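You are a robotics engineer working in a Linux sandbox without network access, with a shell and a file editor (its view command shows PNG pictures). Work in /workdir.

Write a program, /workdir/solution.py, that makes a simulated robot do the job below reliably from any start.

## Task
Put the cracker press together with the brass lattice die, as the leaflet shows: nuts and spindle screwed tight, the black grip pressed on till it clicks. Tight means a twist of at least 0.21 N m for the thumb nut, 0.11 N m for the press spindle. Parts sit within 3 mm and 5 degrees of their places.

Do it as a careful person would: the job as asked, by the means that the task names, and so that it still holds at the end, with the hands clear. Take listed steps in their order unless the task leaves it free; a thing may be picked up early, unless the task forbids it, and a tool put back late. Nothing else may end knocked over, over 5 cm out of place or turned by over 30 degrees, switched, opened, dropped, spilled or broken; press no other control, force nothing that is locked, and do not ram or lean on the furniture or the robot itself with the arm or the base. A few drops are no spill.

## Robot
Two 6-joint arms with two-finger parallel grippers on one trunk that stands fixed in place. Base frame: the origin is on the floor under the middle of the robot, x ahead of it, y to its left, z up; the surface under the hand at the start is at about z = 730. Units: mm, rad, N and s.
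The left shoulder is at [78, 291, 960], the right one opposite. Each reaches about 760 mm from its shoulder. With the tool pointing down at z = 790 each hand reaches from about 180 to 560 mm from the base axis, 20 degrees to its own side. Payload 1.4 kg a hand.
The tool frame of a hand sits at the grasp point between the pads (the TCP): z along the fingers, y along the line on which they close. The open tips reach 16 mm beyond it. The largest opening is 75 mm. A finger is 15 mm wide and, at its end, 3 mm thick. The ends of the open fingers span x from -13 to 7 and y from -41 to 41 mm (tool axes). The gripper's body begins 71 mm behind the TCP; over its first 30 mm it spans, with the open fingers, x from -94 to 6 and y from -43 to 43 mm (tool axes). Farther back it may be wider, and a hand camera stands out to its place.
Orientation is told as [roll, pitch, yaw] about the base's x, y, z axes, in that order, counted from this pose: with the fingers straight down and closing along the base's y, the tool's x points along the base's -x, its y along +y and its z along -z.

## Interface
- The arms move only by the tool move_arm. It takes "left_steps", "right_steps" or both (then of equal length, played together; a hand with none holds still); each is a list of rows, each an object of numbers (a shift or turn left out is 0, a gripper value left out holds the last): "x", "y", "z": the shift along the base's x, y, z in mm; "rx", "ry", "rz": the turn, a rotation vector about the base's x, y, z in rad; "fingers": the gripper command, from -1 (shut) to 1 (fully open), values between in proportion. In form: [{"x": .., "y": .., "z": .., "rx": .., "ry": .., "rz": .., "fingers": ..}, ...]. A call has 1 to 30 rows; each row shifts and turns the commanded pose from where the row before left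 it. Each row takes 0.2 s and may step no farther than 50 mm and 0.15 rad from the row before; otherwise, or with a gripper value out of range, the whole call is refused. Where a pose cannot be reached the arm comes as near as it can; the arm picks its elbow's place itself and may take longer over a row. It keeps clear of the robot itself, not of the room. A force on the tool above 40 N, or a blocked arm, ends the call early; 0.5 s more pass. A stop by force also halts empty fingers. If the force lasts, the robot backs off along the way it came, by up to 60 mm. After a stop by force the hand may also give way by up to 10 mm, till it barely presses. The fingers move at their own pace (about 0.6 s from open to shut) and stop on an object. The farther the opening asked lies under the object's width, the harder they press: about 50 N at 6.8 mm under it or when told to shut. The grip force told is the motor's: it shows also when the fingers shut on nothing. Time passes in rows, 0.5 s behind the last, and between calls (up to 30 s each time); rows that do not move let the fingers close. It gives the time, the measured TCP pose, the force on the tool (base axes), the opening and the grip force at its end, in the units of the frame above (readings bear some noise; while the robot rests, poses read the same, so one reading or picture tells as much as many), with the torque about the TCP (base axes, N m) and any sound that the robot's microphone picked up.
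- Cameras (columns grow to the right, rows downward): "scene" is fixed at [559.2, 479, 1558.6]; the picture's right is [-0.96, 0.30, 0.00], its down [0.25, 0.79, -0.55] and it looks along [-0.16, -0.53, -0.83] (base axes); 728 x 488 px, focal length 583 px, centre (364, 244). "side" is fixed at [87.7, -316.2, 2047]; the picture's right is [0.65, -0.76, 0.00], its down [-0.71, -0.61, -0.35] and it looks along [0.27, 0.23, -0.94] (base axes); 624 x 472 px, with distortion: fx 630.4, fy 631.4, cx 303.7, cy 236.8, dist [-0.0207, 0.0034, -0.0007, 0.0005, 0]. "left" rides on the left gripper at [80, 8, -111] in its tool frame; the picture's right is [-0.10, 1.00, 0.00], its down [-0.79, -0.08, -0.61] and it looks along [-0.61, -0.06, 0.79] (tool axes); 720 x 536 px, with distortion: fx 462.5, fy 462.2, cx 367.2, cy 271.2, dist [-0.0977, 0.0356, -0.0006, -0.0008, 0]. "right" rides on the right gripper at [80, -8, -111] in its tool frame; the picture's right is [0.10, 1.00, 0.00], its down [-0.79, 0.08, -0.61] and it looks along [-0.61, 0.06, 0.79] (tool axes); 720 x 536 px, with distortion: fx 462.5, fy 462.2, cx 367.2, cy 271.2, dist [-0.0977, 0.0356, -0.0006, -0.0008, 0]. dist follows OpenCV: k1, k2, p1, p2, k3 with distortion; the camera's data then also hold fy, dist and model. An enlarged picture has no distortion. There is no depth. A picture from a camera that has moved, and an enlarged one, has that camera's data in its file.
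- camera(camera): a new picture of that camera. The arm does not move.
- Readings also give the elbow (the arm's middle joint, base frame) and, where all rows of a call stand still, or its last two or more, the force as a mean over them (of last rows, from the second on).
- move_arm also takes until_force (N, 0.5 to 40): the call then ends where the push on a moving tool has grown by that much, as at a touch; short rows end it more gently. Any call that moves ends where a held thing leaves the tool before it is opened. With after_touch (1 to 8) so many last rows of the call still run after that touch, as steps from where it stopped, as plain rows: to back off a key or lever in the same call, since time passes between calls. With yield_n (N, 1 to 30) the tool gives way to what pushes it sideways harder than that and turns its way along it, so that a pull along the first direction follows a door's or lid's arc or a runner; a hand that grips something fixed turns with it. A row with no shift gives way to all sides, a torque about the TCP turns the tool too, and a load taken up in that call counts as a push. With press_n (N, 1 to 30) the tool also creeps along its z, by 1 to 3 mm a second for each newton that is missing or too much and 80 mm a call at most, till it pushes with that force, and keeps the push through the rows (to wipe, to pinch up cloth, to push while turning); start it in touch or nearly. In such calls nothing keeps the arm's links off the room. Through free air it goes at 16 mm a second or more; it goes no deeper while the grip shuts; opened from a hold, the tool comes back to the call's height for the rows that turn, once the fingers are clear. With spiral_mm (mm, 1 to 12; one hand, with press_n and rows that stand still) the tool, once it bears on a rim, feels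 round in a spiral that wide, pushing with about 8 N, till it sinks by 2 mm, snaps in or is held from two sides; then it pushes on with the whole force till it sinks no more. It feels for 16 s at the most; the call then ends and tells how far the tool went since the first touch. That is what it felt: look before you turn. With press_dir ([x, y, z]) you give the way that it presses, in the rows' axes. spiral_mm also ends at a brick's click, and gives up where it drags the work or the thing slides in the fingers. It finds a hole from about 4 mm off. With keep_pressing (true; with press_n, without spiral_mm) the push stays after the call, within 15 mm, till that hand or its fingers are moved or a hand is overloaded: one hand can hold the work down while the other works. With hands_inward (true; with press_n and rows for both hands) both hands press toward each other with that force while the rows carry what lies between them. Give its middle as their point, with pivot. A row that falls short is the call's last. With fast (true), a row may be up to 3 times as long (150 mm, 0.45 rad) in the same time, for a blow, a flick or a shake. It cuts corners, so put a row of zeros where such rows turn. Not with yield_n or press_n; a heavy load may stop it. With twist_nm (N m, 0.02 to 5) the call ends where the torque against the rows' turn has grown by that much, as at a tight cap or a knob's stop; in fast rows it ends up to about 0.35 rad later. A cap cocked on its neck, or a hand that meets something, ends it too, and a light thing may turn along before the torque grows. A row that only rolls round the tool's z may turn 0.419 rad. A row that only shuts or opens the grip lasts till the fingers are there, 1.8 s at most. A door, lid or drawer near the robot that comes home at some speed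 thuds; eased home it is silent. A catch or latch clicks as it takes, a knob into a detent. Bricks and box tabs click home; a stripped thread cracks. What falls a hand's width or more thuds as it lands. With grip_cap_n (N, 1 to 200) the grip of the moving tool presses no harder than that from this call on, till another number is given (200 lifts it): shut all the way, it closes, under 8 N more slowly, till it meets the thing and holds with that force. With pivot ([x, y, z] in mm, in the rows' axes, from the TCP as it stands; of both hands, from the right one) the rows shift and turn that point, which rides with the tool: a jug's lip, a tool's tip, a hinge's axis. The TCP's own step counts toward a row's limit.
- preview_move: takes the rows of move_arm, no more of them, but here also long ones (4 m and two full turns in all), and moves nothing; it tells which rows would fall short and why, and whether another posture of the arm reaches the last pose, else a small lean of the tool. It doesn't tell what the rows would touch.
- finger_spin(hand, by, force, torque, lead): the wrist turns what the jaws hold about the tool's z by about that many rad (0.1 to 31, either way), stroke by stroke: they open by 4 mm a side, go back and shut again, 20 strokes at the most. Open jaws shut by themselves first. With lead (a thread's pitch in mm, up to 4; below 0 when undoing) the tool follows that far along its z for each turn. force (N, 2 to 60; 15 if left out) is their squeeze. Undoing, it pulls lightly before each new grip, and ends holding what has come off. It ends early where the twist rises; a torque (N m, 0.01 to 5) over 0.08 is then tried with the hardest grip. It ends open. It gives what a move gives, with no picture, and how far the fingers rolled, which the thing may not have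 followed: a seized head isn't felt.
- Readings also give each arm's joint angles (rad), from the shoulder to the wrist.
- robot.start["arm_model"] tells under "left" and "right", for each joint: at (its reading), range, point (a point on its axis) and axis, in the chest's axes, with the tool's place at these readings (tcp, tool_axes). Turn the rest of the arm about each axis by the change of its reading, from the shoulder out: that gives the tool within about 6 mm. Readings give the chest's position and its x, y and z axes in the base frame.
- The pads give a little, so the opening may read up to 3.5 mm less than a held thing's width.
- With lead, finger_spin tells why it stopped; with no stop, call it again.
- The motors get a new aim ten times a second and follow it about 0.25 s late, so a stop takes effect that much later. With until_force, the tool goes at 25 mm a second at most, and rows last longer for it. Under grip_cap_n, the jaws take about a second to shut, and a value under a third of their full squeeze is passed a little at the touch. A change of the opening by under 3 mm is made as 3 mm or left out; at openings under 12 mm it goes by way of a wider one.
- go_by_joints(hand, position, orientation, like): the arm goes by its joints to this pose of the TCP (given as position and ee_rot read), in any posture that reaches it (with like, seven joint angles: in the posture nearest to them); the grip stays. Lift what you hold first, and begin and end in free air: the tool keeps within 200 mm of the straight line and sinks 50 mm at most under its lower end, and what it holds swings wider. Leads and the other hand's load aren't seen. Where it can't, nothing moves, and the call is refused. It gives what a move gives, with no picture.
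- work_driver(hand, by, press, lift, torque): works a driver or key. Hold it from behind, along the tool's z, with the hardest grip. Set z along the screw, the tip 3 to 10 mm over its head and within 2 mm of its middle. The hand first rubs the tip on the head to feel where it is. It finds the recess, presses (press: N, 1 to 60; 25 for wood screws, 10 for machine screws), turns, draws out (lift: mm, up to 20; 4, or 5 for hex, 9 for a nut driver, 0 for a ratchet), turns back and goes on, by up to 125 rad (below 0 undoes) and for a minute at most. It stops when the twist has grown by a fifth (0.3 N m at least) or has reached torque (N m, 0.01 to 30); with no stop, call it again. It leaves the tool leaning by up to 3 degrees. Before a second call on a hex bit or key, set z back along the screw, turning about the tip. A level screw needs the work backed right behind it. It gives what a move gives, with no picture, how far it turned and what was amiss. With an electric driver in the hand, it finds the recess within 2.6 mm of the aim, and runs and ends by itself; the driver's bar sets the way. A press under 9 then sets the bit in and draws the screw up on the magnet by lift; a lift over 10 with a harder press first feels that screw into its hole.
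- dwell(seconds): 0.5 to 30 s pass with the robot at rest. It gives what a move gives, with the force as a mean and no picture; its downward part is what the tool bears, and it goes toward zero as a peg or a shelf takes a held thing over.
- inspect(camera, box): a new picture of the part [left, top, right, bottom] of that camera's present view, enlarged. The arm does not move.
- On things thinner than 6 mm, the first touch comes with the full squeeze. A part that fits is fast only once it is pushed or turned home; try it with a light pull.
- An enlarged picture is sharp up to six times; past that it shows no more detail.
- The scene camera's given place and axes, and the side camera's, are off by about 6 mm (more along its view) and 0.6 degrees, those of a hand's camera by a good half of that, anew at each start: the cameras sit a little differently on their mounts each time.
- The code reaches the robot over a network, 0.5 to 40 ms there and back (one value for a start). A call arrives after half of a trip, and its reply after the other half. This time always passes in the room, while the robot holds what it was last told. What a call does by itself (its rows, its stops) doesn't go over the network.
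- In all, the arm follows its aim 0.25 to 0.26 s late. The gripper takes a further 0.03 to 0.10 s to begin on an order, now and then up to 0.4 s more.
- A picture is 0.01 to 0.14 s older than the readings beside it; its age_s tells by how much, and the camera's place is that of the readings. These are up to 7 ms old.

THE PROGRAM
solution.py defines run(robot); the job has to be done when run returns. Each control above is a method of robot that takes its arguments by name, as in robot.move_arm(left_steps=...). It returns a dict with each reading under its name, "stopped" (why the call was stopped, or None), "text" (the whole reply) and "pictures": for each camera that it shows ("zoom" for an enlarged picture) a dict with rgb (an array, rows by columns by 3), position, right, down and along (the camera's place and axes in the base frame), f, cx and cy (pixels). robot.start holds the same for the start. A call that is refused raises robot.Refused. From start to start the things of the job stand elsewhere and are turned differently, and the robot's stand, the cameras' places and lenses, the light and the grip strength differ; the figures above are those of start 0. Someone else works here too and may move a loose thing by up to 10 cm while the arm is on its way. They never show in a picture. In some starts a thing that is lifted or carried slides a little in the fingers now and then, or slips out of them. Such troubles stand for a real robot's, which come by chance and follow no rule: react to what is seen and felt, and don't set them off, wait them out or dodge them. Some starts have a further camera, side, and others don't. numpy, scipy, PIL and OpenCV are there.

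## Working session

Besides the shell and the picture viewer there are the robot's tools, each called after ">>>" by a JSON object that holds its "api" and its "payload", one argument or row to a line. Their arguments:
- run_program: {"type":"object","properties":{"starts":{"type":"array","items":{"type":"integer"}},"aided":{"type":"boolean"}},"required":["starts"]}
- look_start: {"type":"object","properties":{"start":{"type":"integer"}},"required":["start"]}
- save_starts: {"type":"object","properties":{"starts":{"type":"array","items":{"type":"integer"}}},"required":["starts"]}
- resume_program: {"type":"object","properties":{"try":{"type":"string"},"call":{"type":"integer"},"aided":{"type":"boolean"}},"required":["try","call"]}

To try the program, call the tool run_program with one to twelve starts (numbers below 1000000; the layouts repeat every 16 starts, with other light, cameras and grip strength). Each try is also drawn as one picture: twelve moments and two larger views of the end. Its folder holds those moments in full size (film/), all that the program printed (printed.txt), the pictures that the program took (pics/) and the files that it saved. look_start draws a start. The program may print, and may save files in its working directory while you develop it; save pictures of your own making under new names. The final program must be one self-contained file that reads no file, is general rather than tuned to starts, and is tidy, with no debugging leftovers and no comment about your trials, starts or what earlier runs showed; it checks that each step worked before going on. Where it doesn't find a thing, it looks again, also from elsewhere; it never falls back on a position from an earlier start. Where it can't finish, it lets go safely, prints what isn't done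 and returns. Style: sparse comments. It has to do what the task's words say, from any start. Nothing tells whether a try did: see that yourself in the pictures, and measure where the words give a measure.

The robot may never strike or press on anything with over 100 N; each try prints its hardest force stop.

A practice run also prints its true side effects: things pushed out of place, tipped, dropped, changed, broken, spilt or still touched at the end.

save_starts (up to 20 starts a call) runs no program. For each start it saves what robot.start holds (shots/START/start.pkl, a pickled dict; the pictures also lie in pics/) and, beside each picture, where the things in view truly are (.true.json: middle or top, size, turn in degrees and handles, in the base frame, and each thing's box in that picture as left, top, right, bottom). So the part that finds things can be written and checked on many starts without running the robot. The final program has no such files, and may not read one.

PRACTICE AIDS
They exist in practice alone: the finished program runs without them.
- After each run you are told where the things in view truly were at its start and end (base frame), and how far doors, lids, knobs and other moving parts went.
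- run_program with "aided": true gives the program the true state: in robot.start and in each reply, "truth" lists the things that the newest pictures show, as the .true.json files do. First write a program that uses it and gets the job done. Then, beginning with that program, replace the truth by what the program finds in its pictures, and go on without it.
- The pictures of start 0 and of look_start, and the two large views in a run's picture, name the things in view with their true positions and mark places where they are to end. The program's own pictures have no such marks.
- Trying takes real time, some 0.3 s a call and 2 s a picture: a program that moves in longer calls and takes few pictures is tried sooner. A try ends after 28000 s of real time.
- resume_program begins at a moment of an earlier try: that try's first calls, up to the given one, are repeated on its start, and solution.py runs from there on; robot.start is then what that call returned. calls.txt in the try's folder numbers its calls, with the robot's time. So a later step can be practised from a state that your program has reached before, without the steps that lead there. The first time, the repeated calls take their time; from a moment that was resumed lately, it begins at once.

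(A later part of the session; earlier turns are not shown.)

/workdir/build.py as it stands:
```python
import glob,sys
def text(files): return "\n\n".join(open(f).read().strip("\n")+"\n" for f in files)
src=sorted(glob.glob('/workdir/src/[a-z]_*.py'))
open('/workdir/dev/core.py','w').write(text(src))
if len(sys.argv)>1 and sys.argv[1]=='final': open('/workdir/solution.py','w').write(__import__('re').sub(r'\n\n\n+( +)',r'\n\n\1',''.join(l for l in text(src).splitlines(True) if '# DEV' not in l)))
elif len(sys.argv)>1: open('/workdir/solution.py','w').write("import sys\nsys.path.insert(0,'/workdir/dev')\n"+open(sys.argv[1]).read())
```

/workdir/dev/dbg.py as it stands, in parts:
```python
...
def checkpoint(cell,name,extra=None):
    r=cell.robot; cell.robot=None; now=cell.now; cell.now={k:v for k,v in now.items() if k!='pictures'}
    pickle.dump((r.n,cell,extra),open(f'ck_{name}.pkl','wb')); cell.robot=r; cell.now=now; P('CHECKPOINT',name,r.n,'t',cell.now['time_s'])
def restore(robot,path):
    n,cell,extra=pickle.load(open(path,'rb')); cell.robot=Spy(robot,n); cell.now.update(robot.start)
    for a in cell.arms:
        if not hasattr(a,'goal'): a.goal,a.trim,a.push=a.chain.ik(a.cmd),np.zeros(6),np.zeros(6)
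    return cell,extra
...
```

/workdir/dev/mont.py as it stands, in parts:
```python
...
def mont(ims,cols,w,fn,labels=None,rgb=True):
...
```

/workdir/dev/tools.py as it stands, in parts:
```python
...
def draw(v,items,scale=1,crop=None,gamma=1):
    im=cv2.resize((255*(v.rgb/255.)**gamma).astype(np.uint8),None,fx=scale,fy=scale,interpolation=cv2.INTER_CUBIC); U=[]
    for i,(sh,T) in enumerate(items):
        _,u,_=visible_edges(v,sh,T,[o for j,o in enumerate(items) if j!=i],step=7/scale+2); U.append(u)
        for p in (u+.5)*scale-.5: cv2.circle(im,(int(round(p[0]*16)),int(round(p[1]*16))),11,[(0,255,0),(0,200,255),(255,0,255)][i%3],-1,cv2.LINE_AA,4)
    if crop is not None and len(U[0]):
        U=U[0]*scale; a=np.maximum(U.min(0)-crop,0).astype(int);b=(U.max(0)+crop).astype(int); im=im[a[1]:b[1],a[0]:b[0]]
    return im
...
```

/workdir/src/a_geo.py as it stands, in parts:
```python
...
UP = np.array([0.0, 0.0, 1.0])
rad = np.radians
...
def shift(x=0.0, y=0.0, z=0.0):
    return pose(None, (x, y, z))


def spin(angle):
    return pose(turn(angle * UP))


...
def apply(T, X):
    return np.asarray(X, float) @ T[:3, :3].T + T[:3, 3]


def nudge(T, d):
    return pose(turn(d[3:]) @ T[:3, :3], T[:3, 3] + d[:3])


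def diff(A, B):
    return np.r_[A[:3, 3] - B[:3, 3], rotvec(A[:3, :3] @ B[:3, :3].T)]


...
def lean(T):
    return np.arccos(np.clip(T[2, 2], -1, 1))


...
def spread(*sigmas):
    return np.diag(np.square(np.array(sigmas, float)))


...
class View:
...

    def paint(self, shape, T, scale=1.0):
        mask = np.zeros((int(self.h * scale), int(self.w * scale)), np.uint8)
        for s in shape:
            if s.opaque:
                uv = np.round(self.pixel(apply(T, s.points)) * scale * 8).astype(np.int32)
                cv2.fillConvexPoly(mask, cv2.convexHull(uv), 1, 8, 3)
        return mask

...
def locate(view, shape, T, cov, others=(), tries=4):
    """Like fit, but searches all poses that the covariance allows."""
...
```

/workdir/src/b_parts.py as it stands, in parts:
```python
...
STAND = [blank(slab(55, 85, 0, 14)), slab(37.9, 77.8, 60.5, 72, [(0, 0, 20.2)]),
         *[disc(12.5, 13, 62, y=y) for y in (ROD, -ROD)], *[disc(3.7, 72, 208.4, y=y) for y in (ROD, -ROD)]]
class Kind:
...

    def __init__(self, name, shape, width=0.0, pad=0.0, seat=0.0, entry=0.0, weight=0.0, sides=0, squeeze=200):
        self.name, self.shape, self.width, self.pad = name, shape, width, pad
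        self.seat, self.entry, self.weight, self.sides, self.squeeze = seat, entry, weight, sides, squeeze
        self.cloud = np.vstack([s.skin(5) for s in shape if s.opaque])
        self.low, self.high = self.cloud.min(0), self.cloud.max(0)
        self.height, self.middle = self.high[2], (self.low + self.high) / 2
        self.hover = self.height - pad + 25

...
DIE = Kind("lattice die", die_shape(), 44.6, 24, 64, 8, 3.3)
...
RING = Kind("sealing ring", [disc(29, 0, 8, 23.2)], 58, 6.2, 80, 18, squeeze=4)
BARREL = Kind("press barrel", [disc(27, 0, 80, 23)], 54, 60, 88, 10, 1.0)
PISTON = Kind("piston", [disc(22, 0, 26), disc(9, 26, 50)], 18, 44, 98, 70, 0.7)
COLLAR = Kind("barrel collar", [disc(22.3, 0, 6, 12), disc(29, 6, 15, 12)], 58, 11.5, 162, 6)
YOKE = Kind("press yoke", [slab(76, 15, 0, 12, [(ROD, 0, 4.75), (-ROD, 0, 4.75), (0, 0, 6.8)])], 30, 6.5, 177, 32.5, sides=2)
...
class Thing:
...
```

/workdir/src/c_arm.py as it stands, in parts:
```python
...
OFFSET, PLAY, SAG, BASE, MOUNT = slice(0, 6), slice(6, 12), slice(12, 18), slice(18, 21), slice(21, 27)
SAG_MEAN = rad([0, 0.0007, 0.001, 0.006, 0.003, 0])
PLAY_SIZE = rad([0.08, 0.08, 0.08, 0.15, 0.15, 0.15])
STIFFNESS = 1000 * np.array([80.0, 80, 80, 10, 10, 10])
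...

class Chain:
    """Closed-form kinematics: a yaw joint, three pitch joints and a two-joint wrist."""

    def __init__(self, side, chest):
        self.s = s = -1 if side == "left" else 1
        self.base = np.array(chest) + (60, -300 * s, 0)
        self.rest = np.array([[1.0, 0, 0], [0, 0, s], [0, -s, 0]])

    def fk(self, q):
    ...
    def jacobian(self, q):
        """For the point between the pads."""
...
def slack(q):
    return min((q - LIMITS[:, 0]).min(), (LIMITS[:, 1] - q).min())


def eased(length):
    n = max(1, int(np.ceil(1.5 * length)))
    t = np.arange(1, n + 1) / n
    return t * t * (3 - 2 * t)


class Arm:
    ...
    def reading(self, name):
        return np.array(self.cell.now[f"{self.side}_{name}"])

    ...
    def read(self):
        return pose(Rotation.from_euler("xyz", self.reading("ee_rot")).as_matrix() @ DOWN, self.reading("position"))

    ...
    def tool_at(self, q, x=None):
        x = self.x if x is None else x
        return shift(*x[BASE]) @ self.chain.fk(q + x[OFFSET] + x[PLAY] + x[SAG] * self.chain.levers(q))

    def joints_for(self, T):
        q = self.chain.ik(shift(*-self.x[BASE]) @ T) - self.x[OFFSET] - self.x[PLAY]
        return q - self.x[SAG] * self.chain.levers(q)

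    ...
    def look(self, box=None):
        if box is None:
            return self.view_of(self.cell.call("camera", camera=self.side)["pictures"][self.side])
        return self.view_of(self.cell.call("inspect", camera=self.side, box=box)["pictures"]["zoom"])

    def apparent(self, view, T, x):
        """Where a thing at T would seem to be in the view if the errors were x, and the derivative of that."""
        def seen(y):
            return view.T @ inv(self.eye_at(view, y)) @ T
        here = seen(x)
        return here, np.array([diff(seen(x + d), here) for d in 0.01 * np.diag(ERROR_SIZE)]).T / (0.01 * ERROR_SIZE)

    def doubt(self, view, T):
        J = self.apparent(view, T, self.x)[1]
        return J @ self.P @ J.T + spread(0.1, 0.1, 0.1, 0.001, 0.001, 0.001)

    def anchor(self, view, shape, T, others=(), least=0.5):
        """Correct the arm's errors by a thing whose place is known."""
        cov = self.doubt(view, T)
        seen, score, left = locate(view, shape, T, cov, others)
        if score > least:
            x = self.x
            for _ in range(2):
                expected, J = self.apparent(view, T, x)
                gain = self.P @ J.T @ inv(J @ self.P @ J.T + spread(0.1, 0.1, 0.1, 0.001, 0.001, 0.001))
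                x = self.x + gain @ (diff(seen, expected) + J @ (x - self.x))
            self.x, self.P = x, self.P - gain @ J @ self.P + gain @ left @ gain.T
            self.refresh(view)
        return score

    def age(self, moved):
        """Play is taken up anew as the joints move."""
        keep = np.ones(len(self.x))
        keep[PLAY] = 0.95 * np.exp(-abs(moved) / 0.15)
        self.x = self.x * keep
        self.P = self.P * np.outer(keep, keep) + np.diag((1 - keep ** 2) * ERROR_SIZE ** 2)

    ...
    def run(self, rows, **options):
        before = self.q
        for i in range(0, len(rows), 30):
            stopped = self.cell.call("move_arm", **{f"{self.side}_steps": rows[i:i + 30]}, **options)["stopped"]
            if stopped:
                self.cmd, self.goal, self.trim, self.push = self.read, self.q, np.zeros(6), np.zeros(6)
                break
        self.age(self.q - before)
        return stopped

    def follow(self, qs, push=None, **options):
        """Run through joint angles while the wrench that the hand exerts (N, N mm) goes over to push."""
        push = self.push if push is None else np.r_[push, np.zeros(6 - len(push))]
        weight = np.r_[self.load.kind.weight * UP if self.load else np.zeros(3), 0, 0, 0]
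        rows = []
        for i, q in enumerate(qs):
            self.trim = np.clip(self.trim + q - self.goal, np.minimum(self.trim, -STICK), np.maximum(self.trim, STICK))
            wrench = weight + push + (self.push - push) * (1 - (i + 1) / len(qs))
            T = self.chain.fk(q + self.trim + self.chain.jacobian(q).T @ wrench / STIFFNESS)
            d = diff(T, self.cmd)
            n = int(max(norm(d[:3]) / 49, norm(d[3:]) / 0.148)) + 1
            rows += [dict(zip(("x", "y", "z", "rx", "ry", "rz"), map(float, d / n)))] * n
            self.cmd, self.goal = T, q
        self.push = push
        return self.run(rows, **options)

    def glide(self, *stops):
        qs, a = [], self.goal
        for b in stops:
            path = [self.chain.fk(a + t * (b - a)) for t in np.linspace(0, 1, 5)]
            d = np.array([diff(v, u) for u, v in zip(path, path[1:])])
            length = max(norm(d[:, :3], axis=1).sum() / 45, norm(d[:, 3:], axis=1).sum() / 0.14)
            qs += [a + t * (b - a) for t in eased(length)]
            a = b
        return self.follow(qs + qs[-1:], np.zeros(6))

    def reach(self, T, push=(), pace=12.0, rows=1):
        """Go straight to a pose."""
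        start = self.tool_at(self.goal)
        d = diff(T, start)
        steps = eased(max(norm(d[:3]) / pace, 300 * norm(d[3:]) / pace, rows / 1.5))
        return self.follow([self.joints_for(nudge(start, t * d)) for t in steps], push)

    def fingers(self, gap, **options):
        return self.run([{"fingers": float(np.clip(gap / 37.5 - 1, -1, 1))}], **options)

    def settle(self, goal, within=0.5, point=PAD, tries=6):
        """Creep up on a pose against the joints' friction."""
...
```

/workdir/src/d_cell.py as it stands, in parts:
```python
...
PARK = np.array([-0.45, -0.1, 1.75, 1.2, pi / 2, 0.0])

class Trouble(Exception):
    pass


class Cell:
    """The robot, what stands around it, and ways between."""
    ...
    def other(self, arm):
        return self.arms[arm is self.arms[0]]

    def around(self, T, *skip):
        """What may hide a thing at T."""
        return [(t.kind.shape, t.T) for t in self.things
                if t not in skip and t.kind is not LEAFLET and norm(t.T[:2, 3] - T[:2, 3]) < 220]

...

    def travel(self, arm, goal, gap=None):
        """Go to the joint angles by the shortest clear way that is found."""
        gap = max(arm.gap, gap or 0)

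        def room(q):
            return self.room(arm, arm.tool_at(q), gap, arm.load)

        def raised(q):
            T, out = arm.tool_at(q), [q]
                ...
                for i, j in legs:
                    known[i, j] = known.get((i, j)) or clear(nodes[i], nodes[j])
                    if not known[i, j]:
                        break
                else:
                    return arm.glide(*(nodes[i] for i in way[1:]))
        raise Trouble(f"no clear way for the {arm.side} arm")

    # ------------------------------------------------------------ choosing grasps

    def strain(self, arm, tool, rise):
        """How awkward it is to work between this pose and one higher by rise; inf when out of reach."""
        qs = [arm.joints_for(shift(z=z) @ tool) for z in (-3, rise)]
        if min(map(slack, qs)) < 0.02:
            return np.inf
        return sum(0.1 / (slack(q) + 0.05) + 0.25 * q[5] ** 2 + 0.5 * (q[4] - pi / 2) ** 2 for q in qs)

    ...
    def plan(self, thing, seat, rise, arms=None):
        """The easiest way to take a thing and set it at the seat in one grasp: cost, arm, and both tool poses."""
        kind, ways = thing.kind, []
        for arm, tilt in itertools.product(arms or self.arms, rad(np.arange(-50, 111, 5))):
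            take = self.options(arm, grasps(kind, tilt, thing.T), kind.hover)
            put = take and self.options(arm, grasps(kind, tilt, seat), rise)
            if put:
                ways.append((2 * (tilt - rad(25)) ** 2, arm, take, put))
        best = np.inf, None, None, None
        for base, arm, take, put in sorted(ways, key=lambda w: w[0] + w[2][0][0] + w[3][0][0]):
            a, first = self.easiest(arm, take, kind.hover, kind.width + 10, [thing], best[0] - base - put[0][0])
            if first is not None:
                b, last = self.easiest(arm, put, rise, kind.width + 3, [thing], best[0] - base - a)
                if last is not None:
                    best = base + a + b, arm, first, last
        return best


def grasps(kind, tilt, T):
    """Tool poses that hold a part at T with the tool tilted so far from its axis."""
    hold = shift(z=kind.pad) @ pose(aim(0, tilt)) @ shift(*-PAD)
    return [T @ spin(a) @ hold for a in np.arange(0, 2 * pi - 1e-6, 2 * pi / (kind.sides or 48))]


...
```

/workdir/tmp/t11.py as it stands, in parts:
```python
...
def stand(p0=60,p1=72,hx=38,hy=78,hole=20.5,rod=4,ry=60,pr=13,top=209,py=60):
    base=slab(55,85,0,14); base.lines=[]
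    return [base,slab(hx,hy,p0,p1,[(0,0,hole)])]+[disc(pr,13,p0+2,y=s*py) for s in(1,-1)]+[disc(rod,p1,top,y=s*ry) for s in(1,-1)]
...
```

```bash
cd /workdir; python3 - <<'E'
s=open('/workdir/src/b_parts.py').read()
s=s.replace("sides=0, squeeze=200):","sides=0, squeeze=200,\n                 drop=0.0):").replace("        self.cloud = np.vstack","        self.drop = drop\n        self.cloud = np.vstack").replace("98, 70, 0.7)","98, 70, 0.7, drop=21)")
open('/workdir/src/b_parts.py','w').write(s)
s=open('/workdir/src/c_arm.py').read()
s=s.replace('''    def age(self, moved):
        """Play is taken up anew as the joints move."""
        keep = np.ones(len(self.x))
        keep[PLAY] = 0.95 * np.exp(-abs(moved) / 0.15)
''','''    def age(self, moved):
        """Play is taken up anew as the joints move or their load changes."""
        keep = np.ones(len(self.x))
        keep[PLAY] = 0.9 * np.exp(-abs(moved) / 0.1)
''')
s=s.replace("PLAY_SIZE = rad([0.08, 0.08, 0.08, 0.15, 0.15, 0.15])","PLAY_SIZE = rad([0.14, 0.1, 0.1, 0.2, 0.22, 0.2])")
s=s.replace('''        seen, score, left = locate(view, shape, T, cov, others)
        if score > least:
''','''        seen, score, left = locate(view, shape, T, cov, others)
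        if 0 < score < 0.65:
            loose = self.P.copy()
            loose[PLAY, PLAY] += spread(*3 * PLAY_SIZE)
            again = locate(view, shape, T, self.doubt(view, T, loose), others)
            if again[1] > max(least, score + 0.08):
                (seen, score, left), self.P = again, loose
        if score > least:
''')
s=s.replace('''    def doubt(self, view, T):
        J = self.apparent(view, T, self.x)[1]
        return J @ self.P @ J.T''','''    def doubt(self, view, T, P=None):
        J = self.apparent(view, T, self.x)[1]
        return J @ (self.P if P is None else P) @ J.T''')
s=s.replace("        self.push = push\n        return self.run","        self.age(self.chain.jacobian(q).T @ (push - self.push) / 5000)\n        self.push = push\n        return self.run")
open('/workdir/src/c_arm.py','w').write(s)
s=open('/workdir/src/d_cell.py').read()
s=s.replace("grasps(kind, tilt, seat), rise)","grasps(kind, tilt, shift(z=kind.drop) @ seat), rise)")
open('/workdir/src/d_cell.py','w').write(s)
E
cat > src/f_job.py <<'E'
# ---------------------------------------------------------------- handling


def P(*a):  # DEV
    import dbg  # DEV
    dbg.P(*a)  # DEV


def dd(A, B):  # DEV
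    return np.r_[diff(A, B)[:3], np.degrees(diff(A, B)[3:])]  # DEV


class Handler(Cell):
    """Takes parts and sets them in place."""

    def take(self, arm, thing, tool):
        kind, grasp = thing.kind, inv(thing.T) @ tool
        if norm(self.other(arm).q - PARK) > 0.2:
            self.travel(self.other(arm), PARK)
        arm.fingers(min(75, kind.width + 12), grip_cap_n=kind.squeeze)
        self.travel(arm, arm.joints_for(shift(z=kind.hover) @ tool))
        for near in (False, True):
            view = arm.look()
            cov = arm.doubt(view, thing.T) + spread(3, 3, 0.1, 0.001, 0.001, 0.05)
            T, score, _ = locate(view, kind.shape, thing.T, cov, self.around(thing.T, thing))
            P("  seen", round(score, 2), dd(T, thing.T))  # DEV
            self.snap("seen", view, [(kind.shape, T)])  # DEV
            tool = T @ grasp if kind.sides else shift(*T[:3, 3] - thing.T[:3, 3]) @ tool
            thing.T = T
            if not near:
                arm.reach(tool)
            arm.settle(tool, 1.0, tries=4)
            P("  at", dd(arm.tool, tool))  # DEV
        arm.fingers(0)
        held = inv(arm.tool) @ thing.T
        held[1, 3] -= apply(held, kind.pad * UP)[1]
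        P("  gap", arm.gap, arm.reading("gripper_force"))  # DEV
        self.things.remove(thing)
        arm.load = Thing(kind, held)
        arm.reach(shift(z=kind.hover + 5) @ arm.tool)
        P("  lag", (arm.goal - arm.q) * 1e3, "unit", arm.chain.jacobian(arm.q)[2] / STIFFNESS * 1e3, arm.reading("wrist_force"))  # DEV
        self.check_load(arm)

    def check_load(self, arm):
        """See how the part sits in the fingers, and where the stand is."""
        view, load = arm.look(), arm.load
        T, score, _ = locate(view, load.kind.shape, view.tool @ load.T, spread(1.2, 1.2, 1.2, 0.015, 0.015, 0.015))
        was = load.T  # DEV
        load.T = inv(view.tool) @ T
        others = self.around(self.stand, self.things[0]) + [(load.kind.shape, T)]
        seen = arm.anchor(view, STAND, self.stand, others) if norm(T[:2, 3] - self.stand[:2, 3]) < 90 else 0
        P("  load", round(score, 2), round(seen, 2), dd(load.T, was), arm.gap)  # DEV
        self.snap("load", view, [(load.kind.shape, view.tool @ load.T), (STAND, self.stand)] + others[:-1])  # DEV

    def snap(self, name, view, items):  # DEV
        import dbg  # DEV
        dbg.keep(f"v{self.robot.n:03d}_{name}", (view.lean(), items))  # DEV

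    def insert(self, arm, seat):
        kind = arm.load.kind

        def at(z, x=0.0, y=0.0):
            return shift(x, y, z) @ seat @ inv(arm.load.T)

        def height():
            P("    err", dd(arm.tool @ arm.load.T, seat), arm.reading("wrist_force"))  # DEV
            return (arm.tool @ arm.load.T)[2, 3] - seat[2, 3]

        def circle(z, radius, turns):
            t = np.arange(1, 7.5 * turns + 1) / (7.5 * turns)
            r, a = radius * np.minimum(t / 0.88, (1 - t) / 0.12), 2 * pi * turns * t
            arm.follow([arm.joints_for(at(z, x, y)) for x, y in zip(r * np.cos(a), r * np.sin(a))])

        self.travel(arm, arm.joints_for(at(kind.entry + 20)))
        self.check_load(arm)
        inside = kind.entry - 3
        for attempt in range(4):
            arm.reach(at(kind.entry + 5), pace=6)
            arm.settle(at(kind.entry + 5), 1.0, tries=4)
            height()  # DEV
            arm.reach(at(max(kind.entry - 6, 0)), -1.0 * UP, rows=5)
            self.check_load(arm)
            if height() > inside:
                circle(max(kind.entry - 6, 0), 7 + attempt, 4)
                self.check_load(arm)
            if height() < inside:
                break
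            arm.reach(at(kind.entry + 14))
            self.check_load(arm)
        else:
            raise Trouble(f"the {kind.name} would not go in")
        arm.reach(at(kind.drop), -(1.5 * UP) * (not kind.drop), pace=6, rows=3)
        self.check_load(arm)
        height()

    def release(self, arm, opening=4.0):
        load, arm.load = arm.load, None
        thing = Thing(load.kind, arm.tool @ load.T)
        arm.trim = np.zeros(6)
        arm.follow([arm.q] * 2, np.zeros(6))
        arm.fingers(load.kind.width + opening)
        arm.reach(shift(z=load.kind.hover + load.kind.drop) @ arm.tool, pace=8)
        self.things.append(thing)
        return thing
E
python3 - <<'E'
s=open('/workdir/src/a_geo.py').read()
s=s.replace('''    def paint(self''','''    def lean(self):  # DEV
        v = copy.copy(self)  # DEV
        v.__dict__.pop("grain", None)  # DEV
        v.tone = None  # DEV
        return v  # DEV

    def paint(self''')
open('/workdir/src/a_geo.py','w').write(s)
E
cat >> dev/dbg.py <<'E'
def getv(f):
    v,items=pickle.load(open(f,'rb')); v.tone=cv2.GaussianBlur(16*np.sqrt(v.rgb.astype(np.float32)+8),(0,0),.7); return v,items
def sheet(files,cols=3,w=520,crop=None,fn='/workdir/tmp/a.png',gamma=.8):
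    ims=[]
    for f in files:
        v,items=getv(f); im=draw(v,items,2,None,gamma)
        ims.append(im if crop is None else im[crop[1]*2:crop[3]*2,crop[0]*2:crop[2]*2])
    mont(ims,cols,w,fn,[os.path.basename(f)[:-4] for f in files])
E
cat > tmp/e1.py <<'E'
from dbg import *
def run(robot):
    c,_=restore(robot,'/workdir/runs/010_start2/ck_cal.pkl'); c.__class__=Handler
    for k in(DIE,RING,BARREL,PISTON,COLLAR,YOKE):
        t=next(t for t in c.things if t.kind is k); seat=c.stand@shift(z=k.seat)@spin(pi/2)
        cost,a,A,B=c.plan(t,seat,k.entry-k.drop+15); P('plan',k.name,a.side,round(cost,1),np.degrees(atan2(-A[2,0],-A[2,2])))
        seat=shift(z=-k.drop)@B@inv(A)@t.T
        c.take(a,t,A); c.insert(a,seat); t=c.release(a); P('  left at',dd(t.T,seat)); t.T=seat
        checkpoint(c,k.name.split()[-1])
E
python3 build.py tmp/e1.py
```

```text
(no output)
```

>>> {"api": "resume_program", "payload": {
  "try": "010_start2",
  "call": 20
}}

```text
start 2: the program crashed; ended at 214 s after 151 calls; force stops 1, the hardest at 40 N; side effects: press yoke on the floor; press stand is still touched; picture: runs/015_start2/film.png
truly, at the start (base frame, mm): lattice die middle [465.0, 222.0, 759.0], turned 168.0 degrees; sealing ring middle [384.0, 89.0, 746.0], turned 100.0 degrees; press barrel middle [579.0, 178.0, 782.0], turned 55.0 degrees; piston middle [485.0, 111.0, 767.0], turned -19.0 degrees; barrel collar middle [582.0, 267.0, 749.0], turned 6.0 degrees; press yoke middle [355.0, -35.0, 748.0], turned -90.0 degrees; thumb nut middle [367.0, -286.0, 749.0], turned 60.0 degrees; thumb nut middle [605.0, -114.0, 749.0], turned -8.0 degrees; press spindle middle [540.0, -278.0, 756.0], turned -15.0 degrees; hand grip middle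 [441.0, -156.0, 757.0], turned -12.0 degrees; star die middle [350.0, 215.0, 759.0], turned -90.0 degrees; press stand middle [485.0, -25.0, 847.0], turned -90.0 degrees; orange t-shirt middle [560.0, -478.0, 752.0], its own corners (two of the hem, then the upper outer ends) [[583.0, -529.0, 733.0], [554.0, -474.0, 732.0], [622.0, -446.0, 731.0], [445.0, -522.0, 731.0]], the middle of its top edge [525.0, -433.0, 732.0], 22% lying open; plywood work board middle [570.0, -25.0, 747.0], turned -90.0 degrees; folded teal t-shirt middle [443.0, -777.0, 761.0], turned -89.0 degrees; folded teal t-shirt middle [454.0, -784.0, 740.0], turned -91.0 degrees
truly, at the end (base frame, mm): lattice die middle [410.0, 26.0, 823.0], turned 114.0 degrees; sealing ring middle [423.0, 168.0, 746.0], turned 63.0 degrees; press barrel middle [494.0, -67.0, 768.0], turned 30.0 degrees; piston middle [479.0, 135.0, 767.0], turned -10.0 degrees; barrel collar middle [467.0, -10.0, 764.0], turned 51.0 degrees; press yoke middle [173.0, 10.0, 31.0], turned -93.0 degrees; thumb nut middle [367.0, -286.0, 749.0], turned 60.0 degrees; thumb nut middle [605.0, -114.0, 749.0], turned -8.0 degrees; press spindle middle [541.0, -275.0, 756.0], turned 74.0 degrees; hand grip middle [441.0, -156.0, 757.0], turned -12.0 degrees; press stand middle [411.0, 26.0, 847.0], turned -153.0 degrees; plywood work board middle [570.0, -25.0, 747.0], turned -90.0 degrees; star die middle [350.0, 215.0, 759.0], turned -90.0 degrees; leaflet middle [734.0, -25.0, 875.0], turned -90.0 degrees; orange t-shirt middle [560.0, -478.0, 752.0], its own corners (two of the hem, then the upper outer ends) [[583.0, -529.0, 733.0], [554.0, -474.0, 732.0], [622.0, -446.0, 731.0], [445.0, -522.0, 731.0]], the middle of its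 top edge [525.0, -433.0, 732.0], 22% lying open
Traceback (most recent call last):
  File "solution.py", line 10, in run
    c.take(a,t,A); c.insert(a,seat); t=c.release(a); P('  left at',dd(t.T,seat)); t.T=seat
                   ~~~~~~~~^^^^^^^^
  File "/workdir/dev/core.py", line 953, in insert
    self.travel(arm, arm.joints_for(at(kind.entry + 20)))
    ~~~~~~~~~~~^^^^^^^^^^^^^^^^^^^^^^^^^^^^^^^^^^^^^^^^^^
  File "/workdir/dev/core.py", line 819, in travel
    raise Trouble(f"no clear way for the {arm.side} arm")
core.Trouble: no clear way for the left arm
```

```bash
cd /workdir; R=$(ls -d runs/* | tail -1); cat $R/log.txt
```

```text
plan lattice die left 1.0 29.999999999999996
  seen 0.6 [-1.66 -0.56 -1.16  0.11  0.3  -0.05]
  at [-0.4   0.4  -0.29 -0.07  0.14 -0.16]
  seen 0.66 [0.73 1.78 0.53 0.1  0.04 0.05]
  at [ 0.24  0.03 -0.4   0.25 -0.04  0.1 ]
  gap 43.9 50.8
  lag [ 1.77 -4.88 -1.5   8.09  1.4   0.65] unit [ 0.   -4.94 -3.53 -8.42 -0.36  0.07] [-0.4 -0.3 -3.7]
  load 0.69 0 [ 0.55 -0.44 -0.39 -0.14  0.36  0.08] 43.9
  load 0.68 0.77 [ 0.02 -0.35  0.09  0.02  0.2  -0.02] 43.9
    err [-0.08 -0.44 11.92 -0.26  0.12 -0.03] [ 1.8 -2.1 -3.3]
  load 0.67 0.79 [-0.06  0.66  0.03  0.05 -0.13 -0.03] 43.9
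    err [-0.45  0.56  1.09 -0.27  0.05  0.15] [ 2.5 -2.4 -2.3]
    err [-0.45  0.56  1.09 -0.27  0.05  0.15] [ 2.5 -2.4 -2.3]
  load 0.67 0.79 [-0.13 -0.21  0.2   0.   -0.04 -0.  ] 43.9
    err [-0.35  0.48  0.17 -0.29 -0.04  0.17] [-0.1  0.2 -0.8]
  left at [-0.35  0.48  0.17 -0.29 -0.04  0.17]
CHECKPOINT die 44 t 64.2
plan sealing ring left 3.7 25.000000000000004
   STOP 46 move_arm stopped in row 8 (left hand): the arm was blocked (hand on something outside); the commanded pose is now the measured one
  seen 0.0 [0. 0. 0. 0. 0. 0.]
  at [ 53.73 -56.53 109.16 -16.29 -17.69  -6.27]
  seen 0.0 [0. 0. 0. 0. 0. 0.]
  at [ 53.74 -56.63 109.16 -16.29 -17.69  -6.27]
   STOP 58 move_arm stopped in row 1 (left hand): the force on the tool passed its limit at 40 N (the readings are from after the stop); the commanded pose is now the measured one
  gap 56.5 19.1
  lag [ -1.49 -17.71 -10.86 -21.71  -9.01   6.97] unit [  0.    -5.21  -4.09 -12.11  -2.28   0.21] [ 0.3 -0.9 -1.6]
  load 0.0 0 [ 0. -0.  0.  0. -0.  0.] 57.1
   STOP 61 move_arm stopped in row 4 (left hand): the held thing left the tool; the commanded pose is now the measured one
  load 0.0 0 [ 0.  0. -0. -0.  0. -0.] 35.5
    err [-0.18  1.02 22.51  0.14  0.03  0.08] [ 2.2 -2.2  0.2]
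  load 0.0 0.06 [-0.  0.  0.  0.  0.  0.] 0.0
    err [-4.25  4.48  9.18  0.55  0.65  0.23] [ 7.6 -7.6  1.3]
    err [-4.25  4.48  9.18  0.55  0.65  0.23] [ 7.6 -7.6  1.3]
  load 0.0 0.1 [ 0.  0.  0. -0. -0.  0.] 0.0
    err [-8.36  6.16 -6.23  1.14  1.46  0.09] [0.6 0.3 0.6]
  left at [-8.36  6.16 -6.23  1.14  1.46  0.09]
CHECKPOINT ring 75 t 106.5
plan press barrel left 1.0 25.0
  seen 0.74 [-1.06  2.25 -2.86  0.21  0.34 -0.06]
  at [ 0.31  0.1  -0.19  0.1  -0.03 -0.01]
  seen 0.54 [ 0.58 -0.25  0.25  0.12 -0.08 -0.12]
  at [-0.27  0.35 -0.44  0.1  -0.03 -0.01]
  gap 53.3 51.1
  lag [  2.23 -24.37  -5.11 -19.42   2.65   1.72] unit [ 0.   -6.3  -3.76 -5.24 -0.23  0.07] [-1.7 -0.9 -5. ]
  load 0.58 0 [ 0.12 -0.49  0.32 -0.1  -0.14  0.05] 53.3
  load 0.73 0.06 [-0.79 -0.76  0.41  0.02 -0.29 -0.01] 53.3
    err [-0.07  0.54 15.46  0.07 -0.09 -0.18] [ 9.3 -6.3 -1.1]
  load 0.74 0.08 [ 0.01  0.11 -0.24 -0.   -0.06 -0.  ] 53.3
    err [-5.89  4.   -5.63  0.7   1.38 -0.26] [-10.    6.2  -6. ]
    err [-5.89  4.   -5.63  0.7   1.38 -0.26] [-10.    6.2  -6. ]
  load 0.75 0.09 [-0.24 -0.24 -0.08  0.02 -0.09 -0.01] 53.3
    err [-6.68  5.87 -9.92  0.97  1.76 -0.15] [ 0.4  0.1 -3. ]
  left at [-6.68  5.87 -9.92  0.97  1.76 -0.15]
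CHECKPOINT barrel 98 t 134.2
plan piston left 2.5 29.999999999999996
  seen 0.0 [0. 0. 0. 0. 0. 0.]
  at [ 47.81 -30.56  95.71  -9.47 -13.72  -0.82]
  seen 0.0 [0. 0. 0. 0. 0. 0.]
  at [ 49.08 -31.45  96.21  -9.45 -14.17  -0.82]
  gap 0.0 37.5
  lag [  1.52  -2.17  12.83 -24.69 -24.26  29.72] unit [ 0.   -5.77 -4.02 -9.91  0.58 -0.26] [-1.2  1.7 -1.9]
  load 0.07 0 [ 0.44 -0.38  0.1  -0.08 -0.16  0.05] 0.0
  load 0.23 0.06 [ 2.55  0.87  1.54  0.25 -0.75 -0.2 ] 0.0
    err [ 0.94  0.27 76.96 -0.02  0.03 -0.02] [ 6.5 -5.3  2.8]
  load 0.21 0.1 [ 1.05 -0.87 -0.06  0.   -0.32 -0.02] 0.0
    err [-2.05  0.57 60.03 -0.01  0.05 -0.02] [ 3.8 -3.4  1.9]
    err [-2.05  0.57 60.03 -0.01  0.05 -0.02] [ 3.8 -3.4  1.9]
  load 0.22 0.07 [-0.95 -0.54 -0.73  0.03  0.21 -0.01] 0.0
    err [ 2.06 -2.55 25.53 -0.36 -0.2  -0.02] [ 1.8 -1.3  0.8]
  left at [ 2.06 -2.55 25.53 -0.36 -0.2  -0.02]
CHECKPOINT piston 128 t 168.6
plan barrel collar left 2.2 35.0
  seen 0.65 [-1.4   2.82 -2.39  0.18  0.3  -0.09]
  at [-0.41 -0.22  0.57 -0.12 -0.13 -0.21]
  seen 0.59 [ 2.09 -1.81  0.04  0.11  0.   -0.1 ]
  at [-1.19  1.08 -1.5   0.31  0.21 -0.15]
  gap 56.5 50.7
  lag [  3.32  -7.48   3.98 -10.4    2.36   0.68] unit [  0.    -6.29  -3.95 -10.23   0.03   0.06] [ 1.9  0.3 -1.6]
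  load 0.76 0 [-0.76 -0.39  0.35 -0.13  0.36  0.09] 56.5
  load 0.72 0.08 [-1.19 -0.82  0.27  0.02 -0.06 -0.01] 56.5
    err [-0.17  0.83  9.4   0.15  0.05 -0.3 ] [-0.7  1.4 -0.4]
  load 0.77 0.1 [ 0.16  0.13  0.61  0.02 -0.05 -0.01] 56.5
    err [-3.55  2.8  -5.68  0.73  0.84 -0.37] [-0.5 -0.1  1. ]
    err [-3.55  2.8  -5.68  0.73  0.84 -0.37] [-0.5 -0.1  1. ]
  load 0.77 0.11 [ 0.14 -0.11  0.38 -0.02 -0.04  0.01] 56.5
    err [ -6.92   3.57 -10.65   1.16   1.54  -0.55] [-7.6  6.2 -2.3]
  left at [ -6.92   3.57 -10.65   1.16   1.54  -0.55]
CHECKPOINT collar 155 t 198.8
plan press yoke left 7.7 40.0
  seen 0.07 [ 7.75 -2.33  0.42 -0.04 -0.27  0.79]
  at [ 44.31 -26.95  48.    -8.18  -9.42   0.92]
  seen 0.07 [ 6.44  2.5  -0.37  0.09 -0.13  2.96]
  at [ 40.48 -28.43  47.22  -8.13  -9.24   0.27]
  gap 0.0 26.4
  lag [ -1.74  -9.91   0.14  -5.23 -56.31  24.18] unit [  0.    -6.01  -4.18 -13.29  -3.79  -0.74] [ 2.4  0.9 -3.2]
  load 0.06 0.07 [ 0.68  1.35  0.24 -0.01 -0.06 -0.14] 0.0
```

```bash
cd /workdir; python3 - <<'E'
s=open('/workdir/src/d_cell.py').read()
a=s.index("    def travel"); b=s.index("    # ------------------------------------------------------------ choosing")
s=s[:a]+'''    def travel(self, arm, goal):
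        """Go to the joint angles by the shortest clear way that is found."""
        def room(q):
            return self.room(arm, arm.tool_at(q), arm.gap, arm.load, enough=40)

        def raised(q):
            T, out = arm.tool_at(q), [q]
            outward = np.r_[T[:2, 3] - arm.chain.base[:2], 0]
            outward /= norm(outward)
            behind = np.cross(UP, T[:3, 1])
            behind *= np.sign(behind @ outward) / (norm(behind) + 1e-9)
            for up, back in ((40, 0), (90, 0), (150, 0), (220, 0), (290, 0), (25, 80), (70, 60), (70, 130), (220, 120)):
                for lift in (0, 0.25, 0.5, 0.8):
                    via = arm.joints_for(nudge(T, np.r_[up * UP - back * behind, lift * np.cross(outward, UP)]))
                    if slack(via) > 0:
                        out.append(via)
                        break
            return out

        ends = [(arm.tool_at(q)[:3, 3], 0.6 * room(q)) for q in (arm.goal, goal)]
        if ends[1][1] <= 0:
            raise Trouble(f"no room for the {arm.side} hand")

        def length(a, b):
            return norm((a - b) * (450, 450, 350, 240, 170, 90))

        def tightest(a, b):
            """The least room on a leg, or 0 where that is too little."""
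            t, least, total = 0.0, 40.0, length(a, b) + 1e-6
            while t < 1:
                q = a + t * (b - a)
                here, away = room(q), [norm(arm.tool_at(q)[:3, 3] - p) for p, _ in ends]
                excused = ends[0][1] < 0.5 and away[0] < 8
                if here < min(18, *(max(r, 0.5) + 0.08 * max(d - 40, 0) for d, (_, r) in zip(away, ends))) and not excused:
                    return 0
                t, least = t + max(0.6 * here, 3) / total, min(least, max(here, 1))
            return least

        first, last = raised(arm.goal), raised(goal)
        nodes = first + last + [PARK * (0, 1, 1, 1, 1, 1), PARK]
        n, end = len(first), len(first) + len(last)
        ways = [[0, i, *via, j, n] for i in range(n) for j in range(n, end) for via in ([], [end], [end + 1])]
        ways = [list(dict.fromkeys(w)) for w in ways]
        ways.sort(key=lambda w: sum(length(nodes[i], nodes[j]) + 25 for i, j in zip(w, w[1:])))
        known = {}
        for way in ways:
            legs = list(zip(way, way[1:]))
            if all(known.get(leg, 1) for leg in legs):
                for i, j in legs:
                    known[i, j] = known.get((i, j)) or tightest(nodes[i], nodes[j])
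                    if not known[i, j]:
                        break
                else:
                    return arm.glide([(nodes[j], np.clip(2.2 * known[i, j], 14, 45)) for i, j in legs])
        raise Trouble(f"no clear way for the {arm.side} arm")

'''+s[b:]
s=s.replace('''class Trouble(Exception):
    pass


''','')
open('/workdir/src/d_cell.py','w').write(s)
s=open('/workdir/src/c_arm.py').read()
s=s.replace('''class Chain:''','''class Trouble(Exception):
    pass


class Chain:''')
s=s.replace("def glide(self, *stops):","def glide(self, legs):").replace("for b in stops:","for b, pace in legs:")
s=s.replace("length = max(norm(d[:, :3], axis=1).sum() / 45, norm(d[:, 3:], axis=1).sum() / 0.14)\n            qs += [a + t * (b - a) for t in eased(length)]","length = max(norm(d[:, :3], axis=1).sum(), 320 * norm(d[:, 3:], axis=1).sum()) / pace\n            qs += [a + t * (b - a) for t in eased(length)] + [b]").replace("self.follow(qs + qs[-1:], np.zeros(6))","self.follow(qs, ())")
s=s.replace('''                break
        self.age(self.q - before)
        return stopped
''','''                break
        self.age(self.q - before)
        if stopped:
            raise Trouble(stopped)
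''')
open('/workdir/src/c_arm.py','w').write(s)
s=open('/workdir/src/f_job.py').read()
s=s.replace('''        arm.fingers(min(75, kind.width + 12), grip_cap_n=kind.squeeze)
        self.travel(arm, arm.joints_for(shift(z=kind.hover) @ tool))
''','''        self.travel(arm, arm.joints_for(shift(z=kind.hover) @ tool))
        arm.fingers(min(75, kind.width + 12), grip_cap_n=kind.squeeze)
''')
open('/workdir/src/f_job.py','w').write(s)
s=open('/workdir/src/b_parts.py').read()
s=s.replace("88, 10, 1.0)","88, 10, 3.0)").replace("162, 6)","162, 6, 0.8)")
open('/workdir/src/b_parts.py','w').write(s)
s=open('/workdir/tmp/e1.py').read()
s=s.replace("010_start2/ck_cal","015_start2/ck_die").replace("(DIE,RING","(RING")
open('/workdir/tmp/e1.py','w').write(s)
E
python3 build.py tmp/e1.py;  cat > tmp/t16.py <<'E'
import sys; sys.path.insert(0,'dev')
from dbg import *
n,c,_=pickle.load(open('runs/015_start2/ck_die.pkl','rb'))
for k in(RING,):
  t=next(t for t in c.things if t.kind is k); seat=c.stand@shift(z=k.seat)@spin(pi/2)
  for arm in c.arms:
    cost,a,A,B=c.plan(t,seat,k.entry-k.drop+15,[arm]); print(arm.side,cost)
    if a: print(np.degrees(atan2(-A[2,0],-A[2,2])),c.room(a,A,70,skip=[t]),c.room(a,B,61),c.room(a,B,58))
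for tl in range(15,55,5): print(tl,[round(c.room(a,shift(z=z)@grasps(RING,rad(tl),c.stand@shift(z=80))[0],58),1) for z in(0,10,18,30)])
E
python3 tmp/t16.py
```

```text
left 3.668713291694785
25.000000000000004 11.87000985184011 2.1554042925875168 1.380180735419571
right infTraceback (most recent call last):
  File "/workdir/tmp/t16.py", line 9, in <module>
    for tl in range(15,55,5): print(tl,[round(c.room(a,shift(z=z)@grasps(RING,rad(tl),c.stand@shift(z=80))[0],58),1) for z in(0,10,18,30)])
                                              ~~~~~~^^^^^^^^^^^^^^^^^^^^^^^^^^^^^^^^^^^^^^^^^^^^^^^^^^^^^^^^^^^^^
  File "/workdir/dev/core.py", line 763, in room
    P, links = tool[:3, :3] @ P.T + tool[:3, 3:], arm.chain.links(arm.chain.ik(tool)).T
                                                  ^^^^^^^^^
AttributeError: 'NoneType' object has no attribute 'chain'
```

```bash
cd /workdir && ls && ls src dev tmp | head -100 && wc -l src/*.py && cat tmp/e1.py
```

```text
build.py
dev
pics
runs
shots
solution.py
src
start0
tmp
dev:
__pycache__
core.py
dbg.py
geo.py
kin.py
mont.py
rob.py
tl.py
tools.py
vis.py

src:
a_geo.py
b_parts.py
c_arm.py
d_cell.py
f_job.py

tmp:
a.png
b.png
ba.pkl
ba2.pkl
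e1.py
m0.png
m1.png
m2.png
m3.png
t1.py
t10.py
t11.py
t12.py
t13.py
t14.py
t15.py
t16.py
t17.py
t2.py
t3.py
t4.py
t5.py
t6.py
t7.py
t8.py
t9.py
  409 src/a_geo.py
   62 src/b_parts.py
  251 src/c_arm.py
  156 src/d_cell.py
  104 src/f_job.py
  982 total
from dbg import *
def run(robot):
    c,_=restore(robot,'/workdir/runs/015_start2/ck_die.pkl'); c.__class__=Handler
    for k in(RING,BARREL,PISTON,COLLAR,YOKE):
        t=next(t for t in c.things if t.kind is k); seat=c.stand@shift(z=k.seat)@spin(pi/2)
        cost,a,A,B=c.plan(t,seat,k.entry-k.drop+15); P('plan',k.name,a.side,round(cost,1),np.degrees(atan2(-A[2,0],-A[2,2])))
        seat=shift(z=-k.drop)@B@inv(A)@t.T
        c.take(a,t,A); c.insert(a,seat); t=c.release(a); P('  left at',dd(t.T,seat)); t.T=seat
        checkpoint(c,k.name.split()[-1])
```

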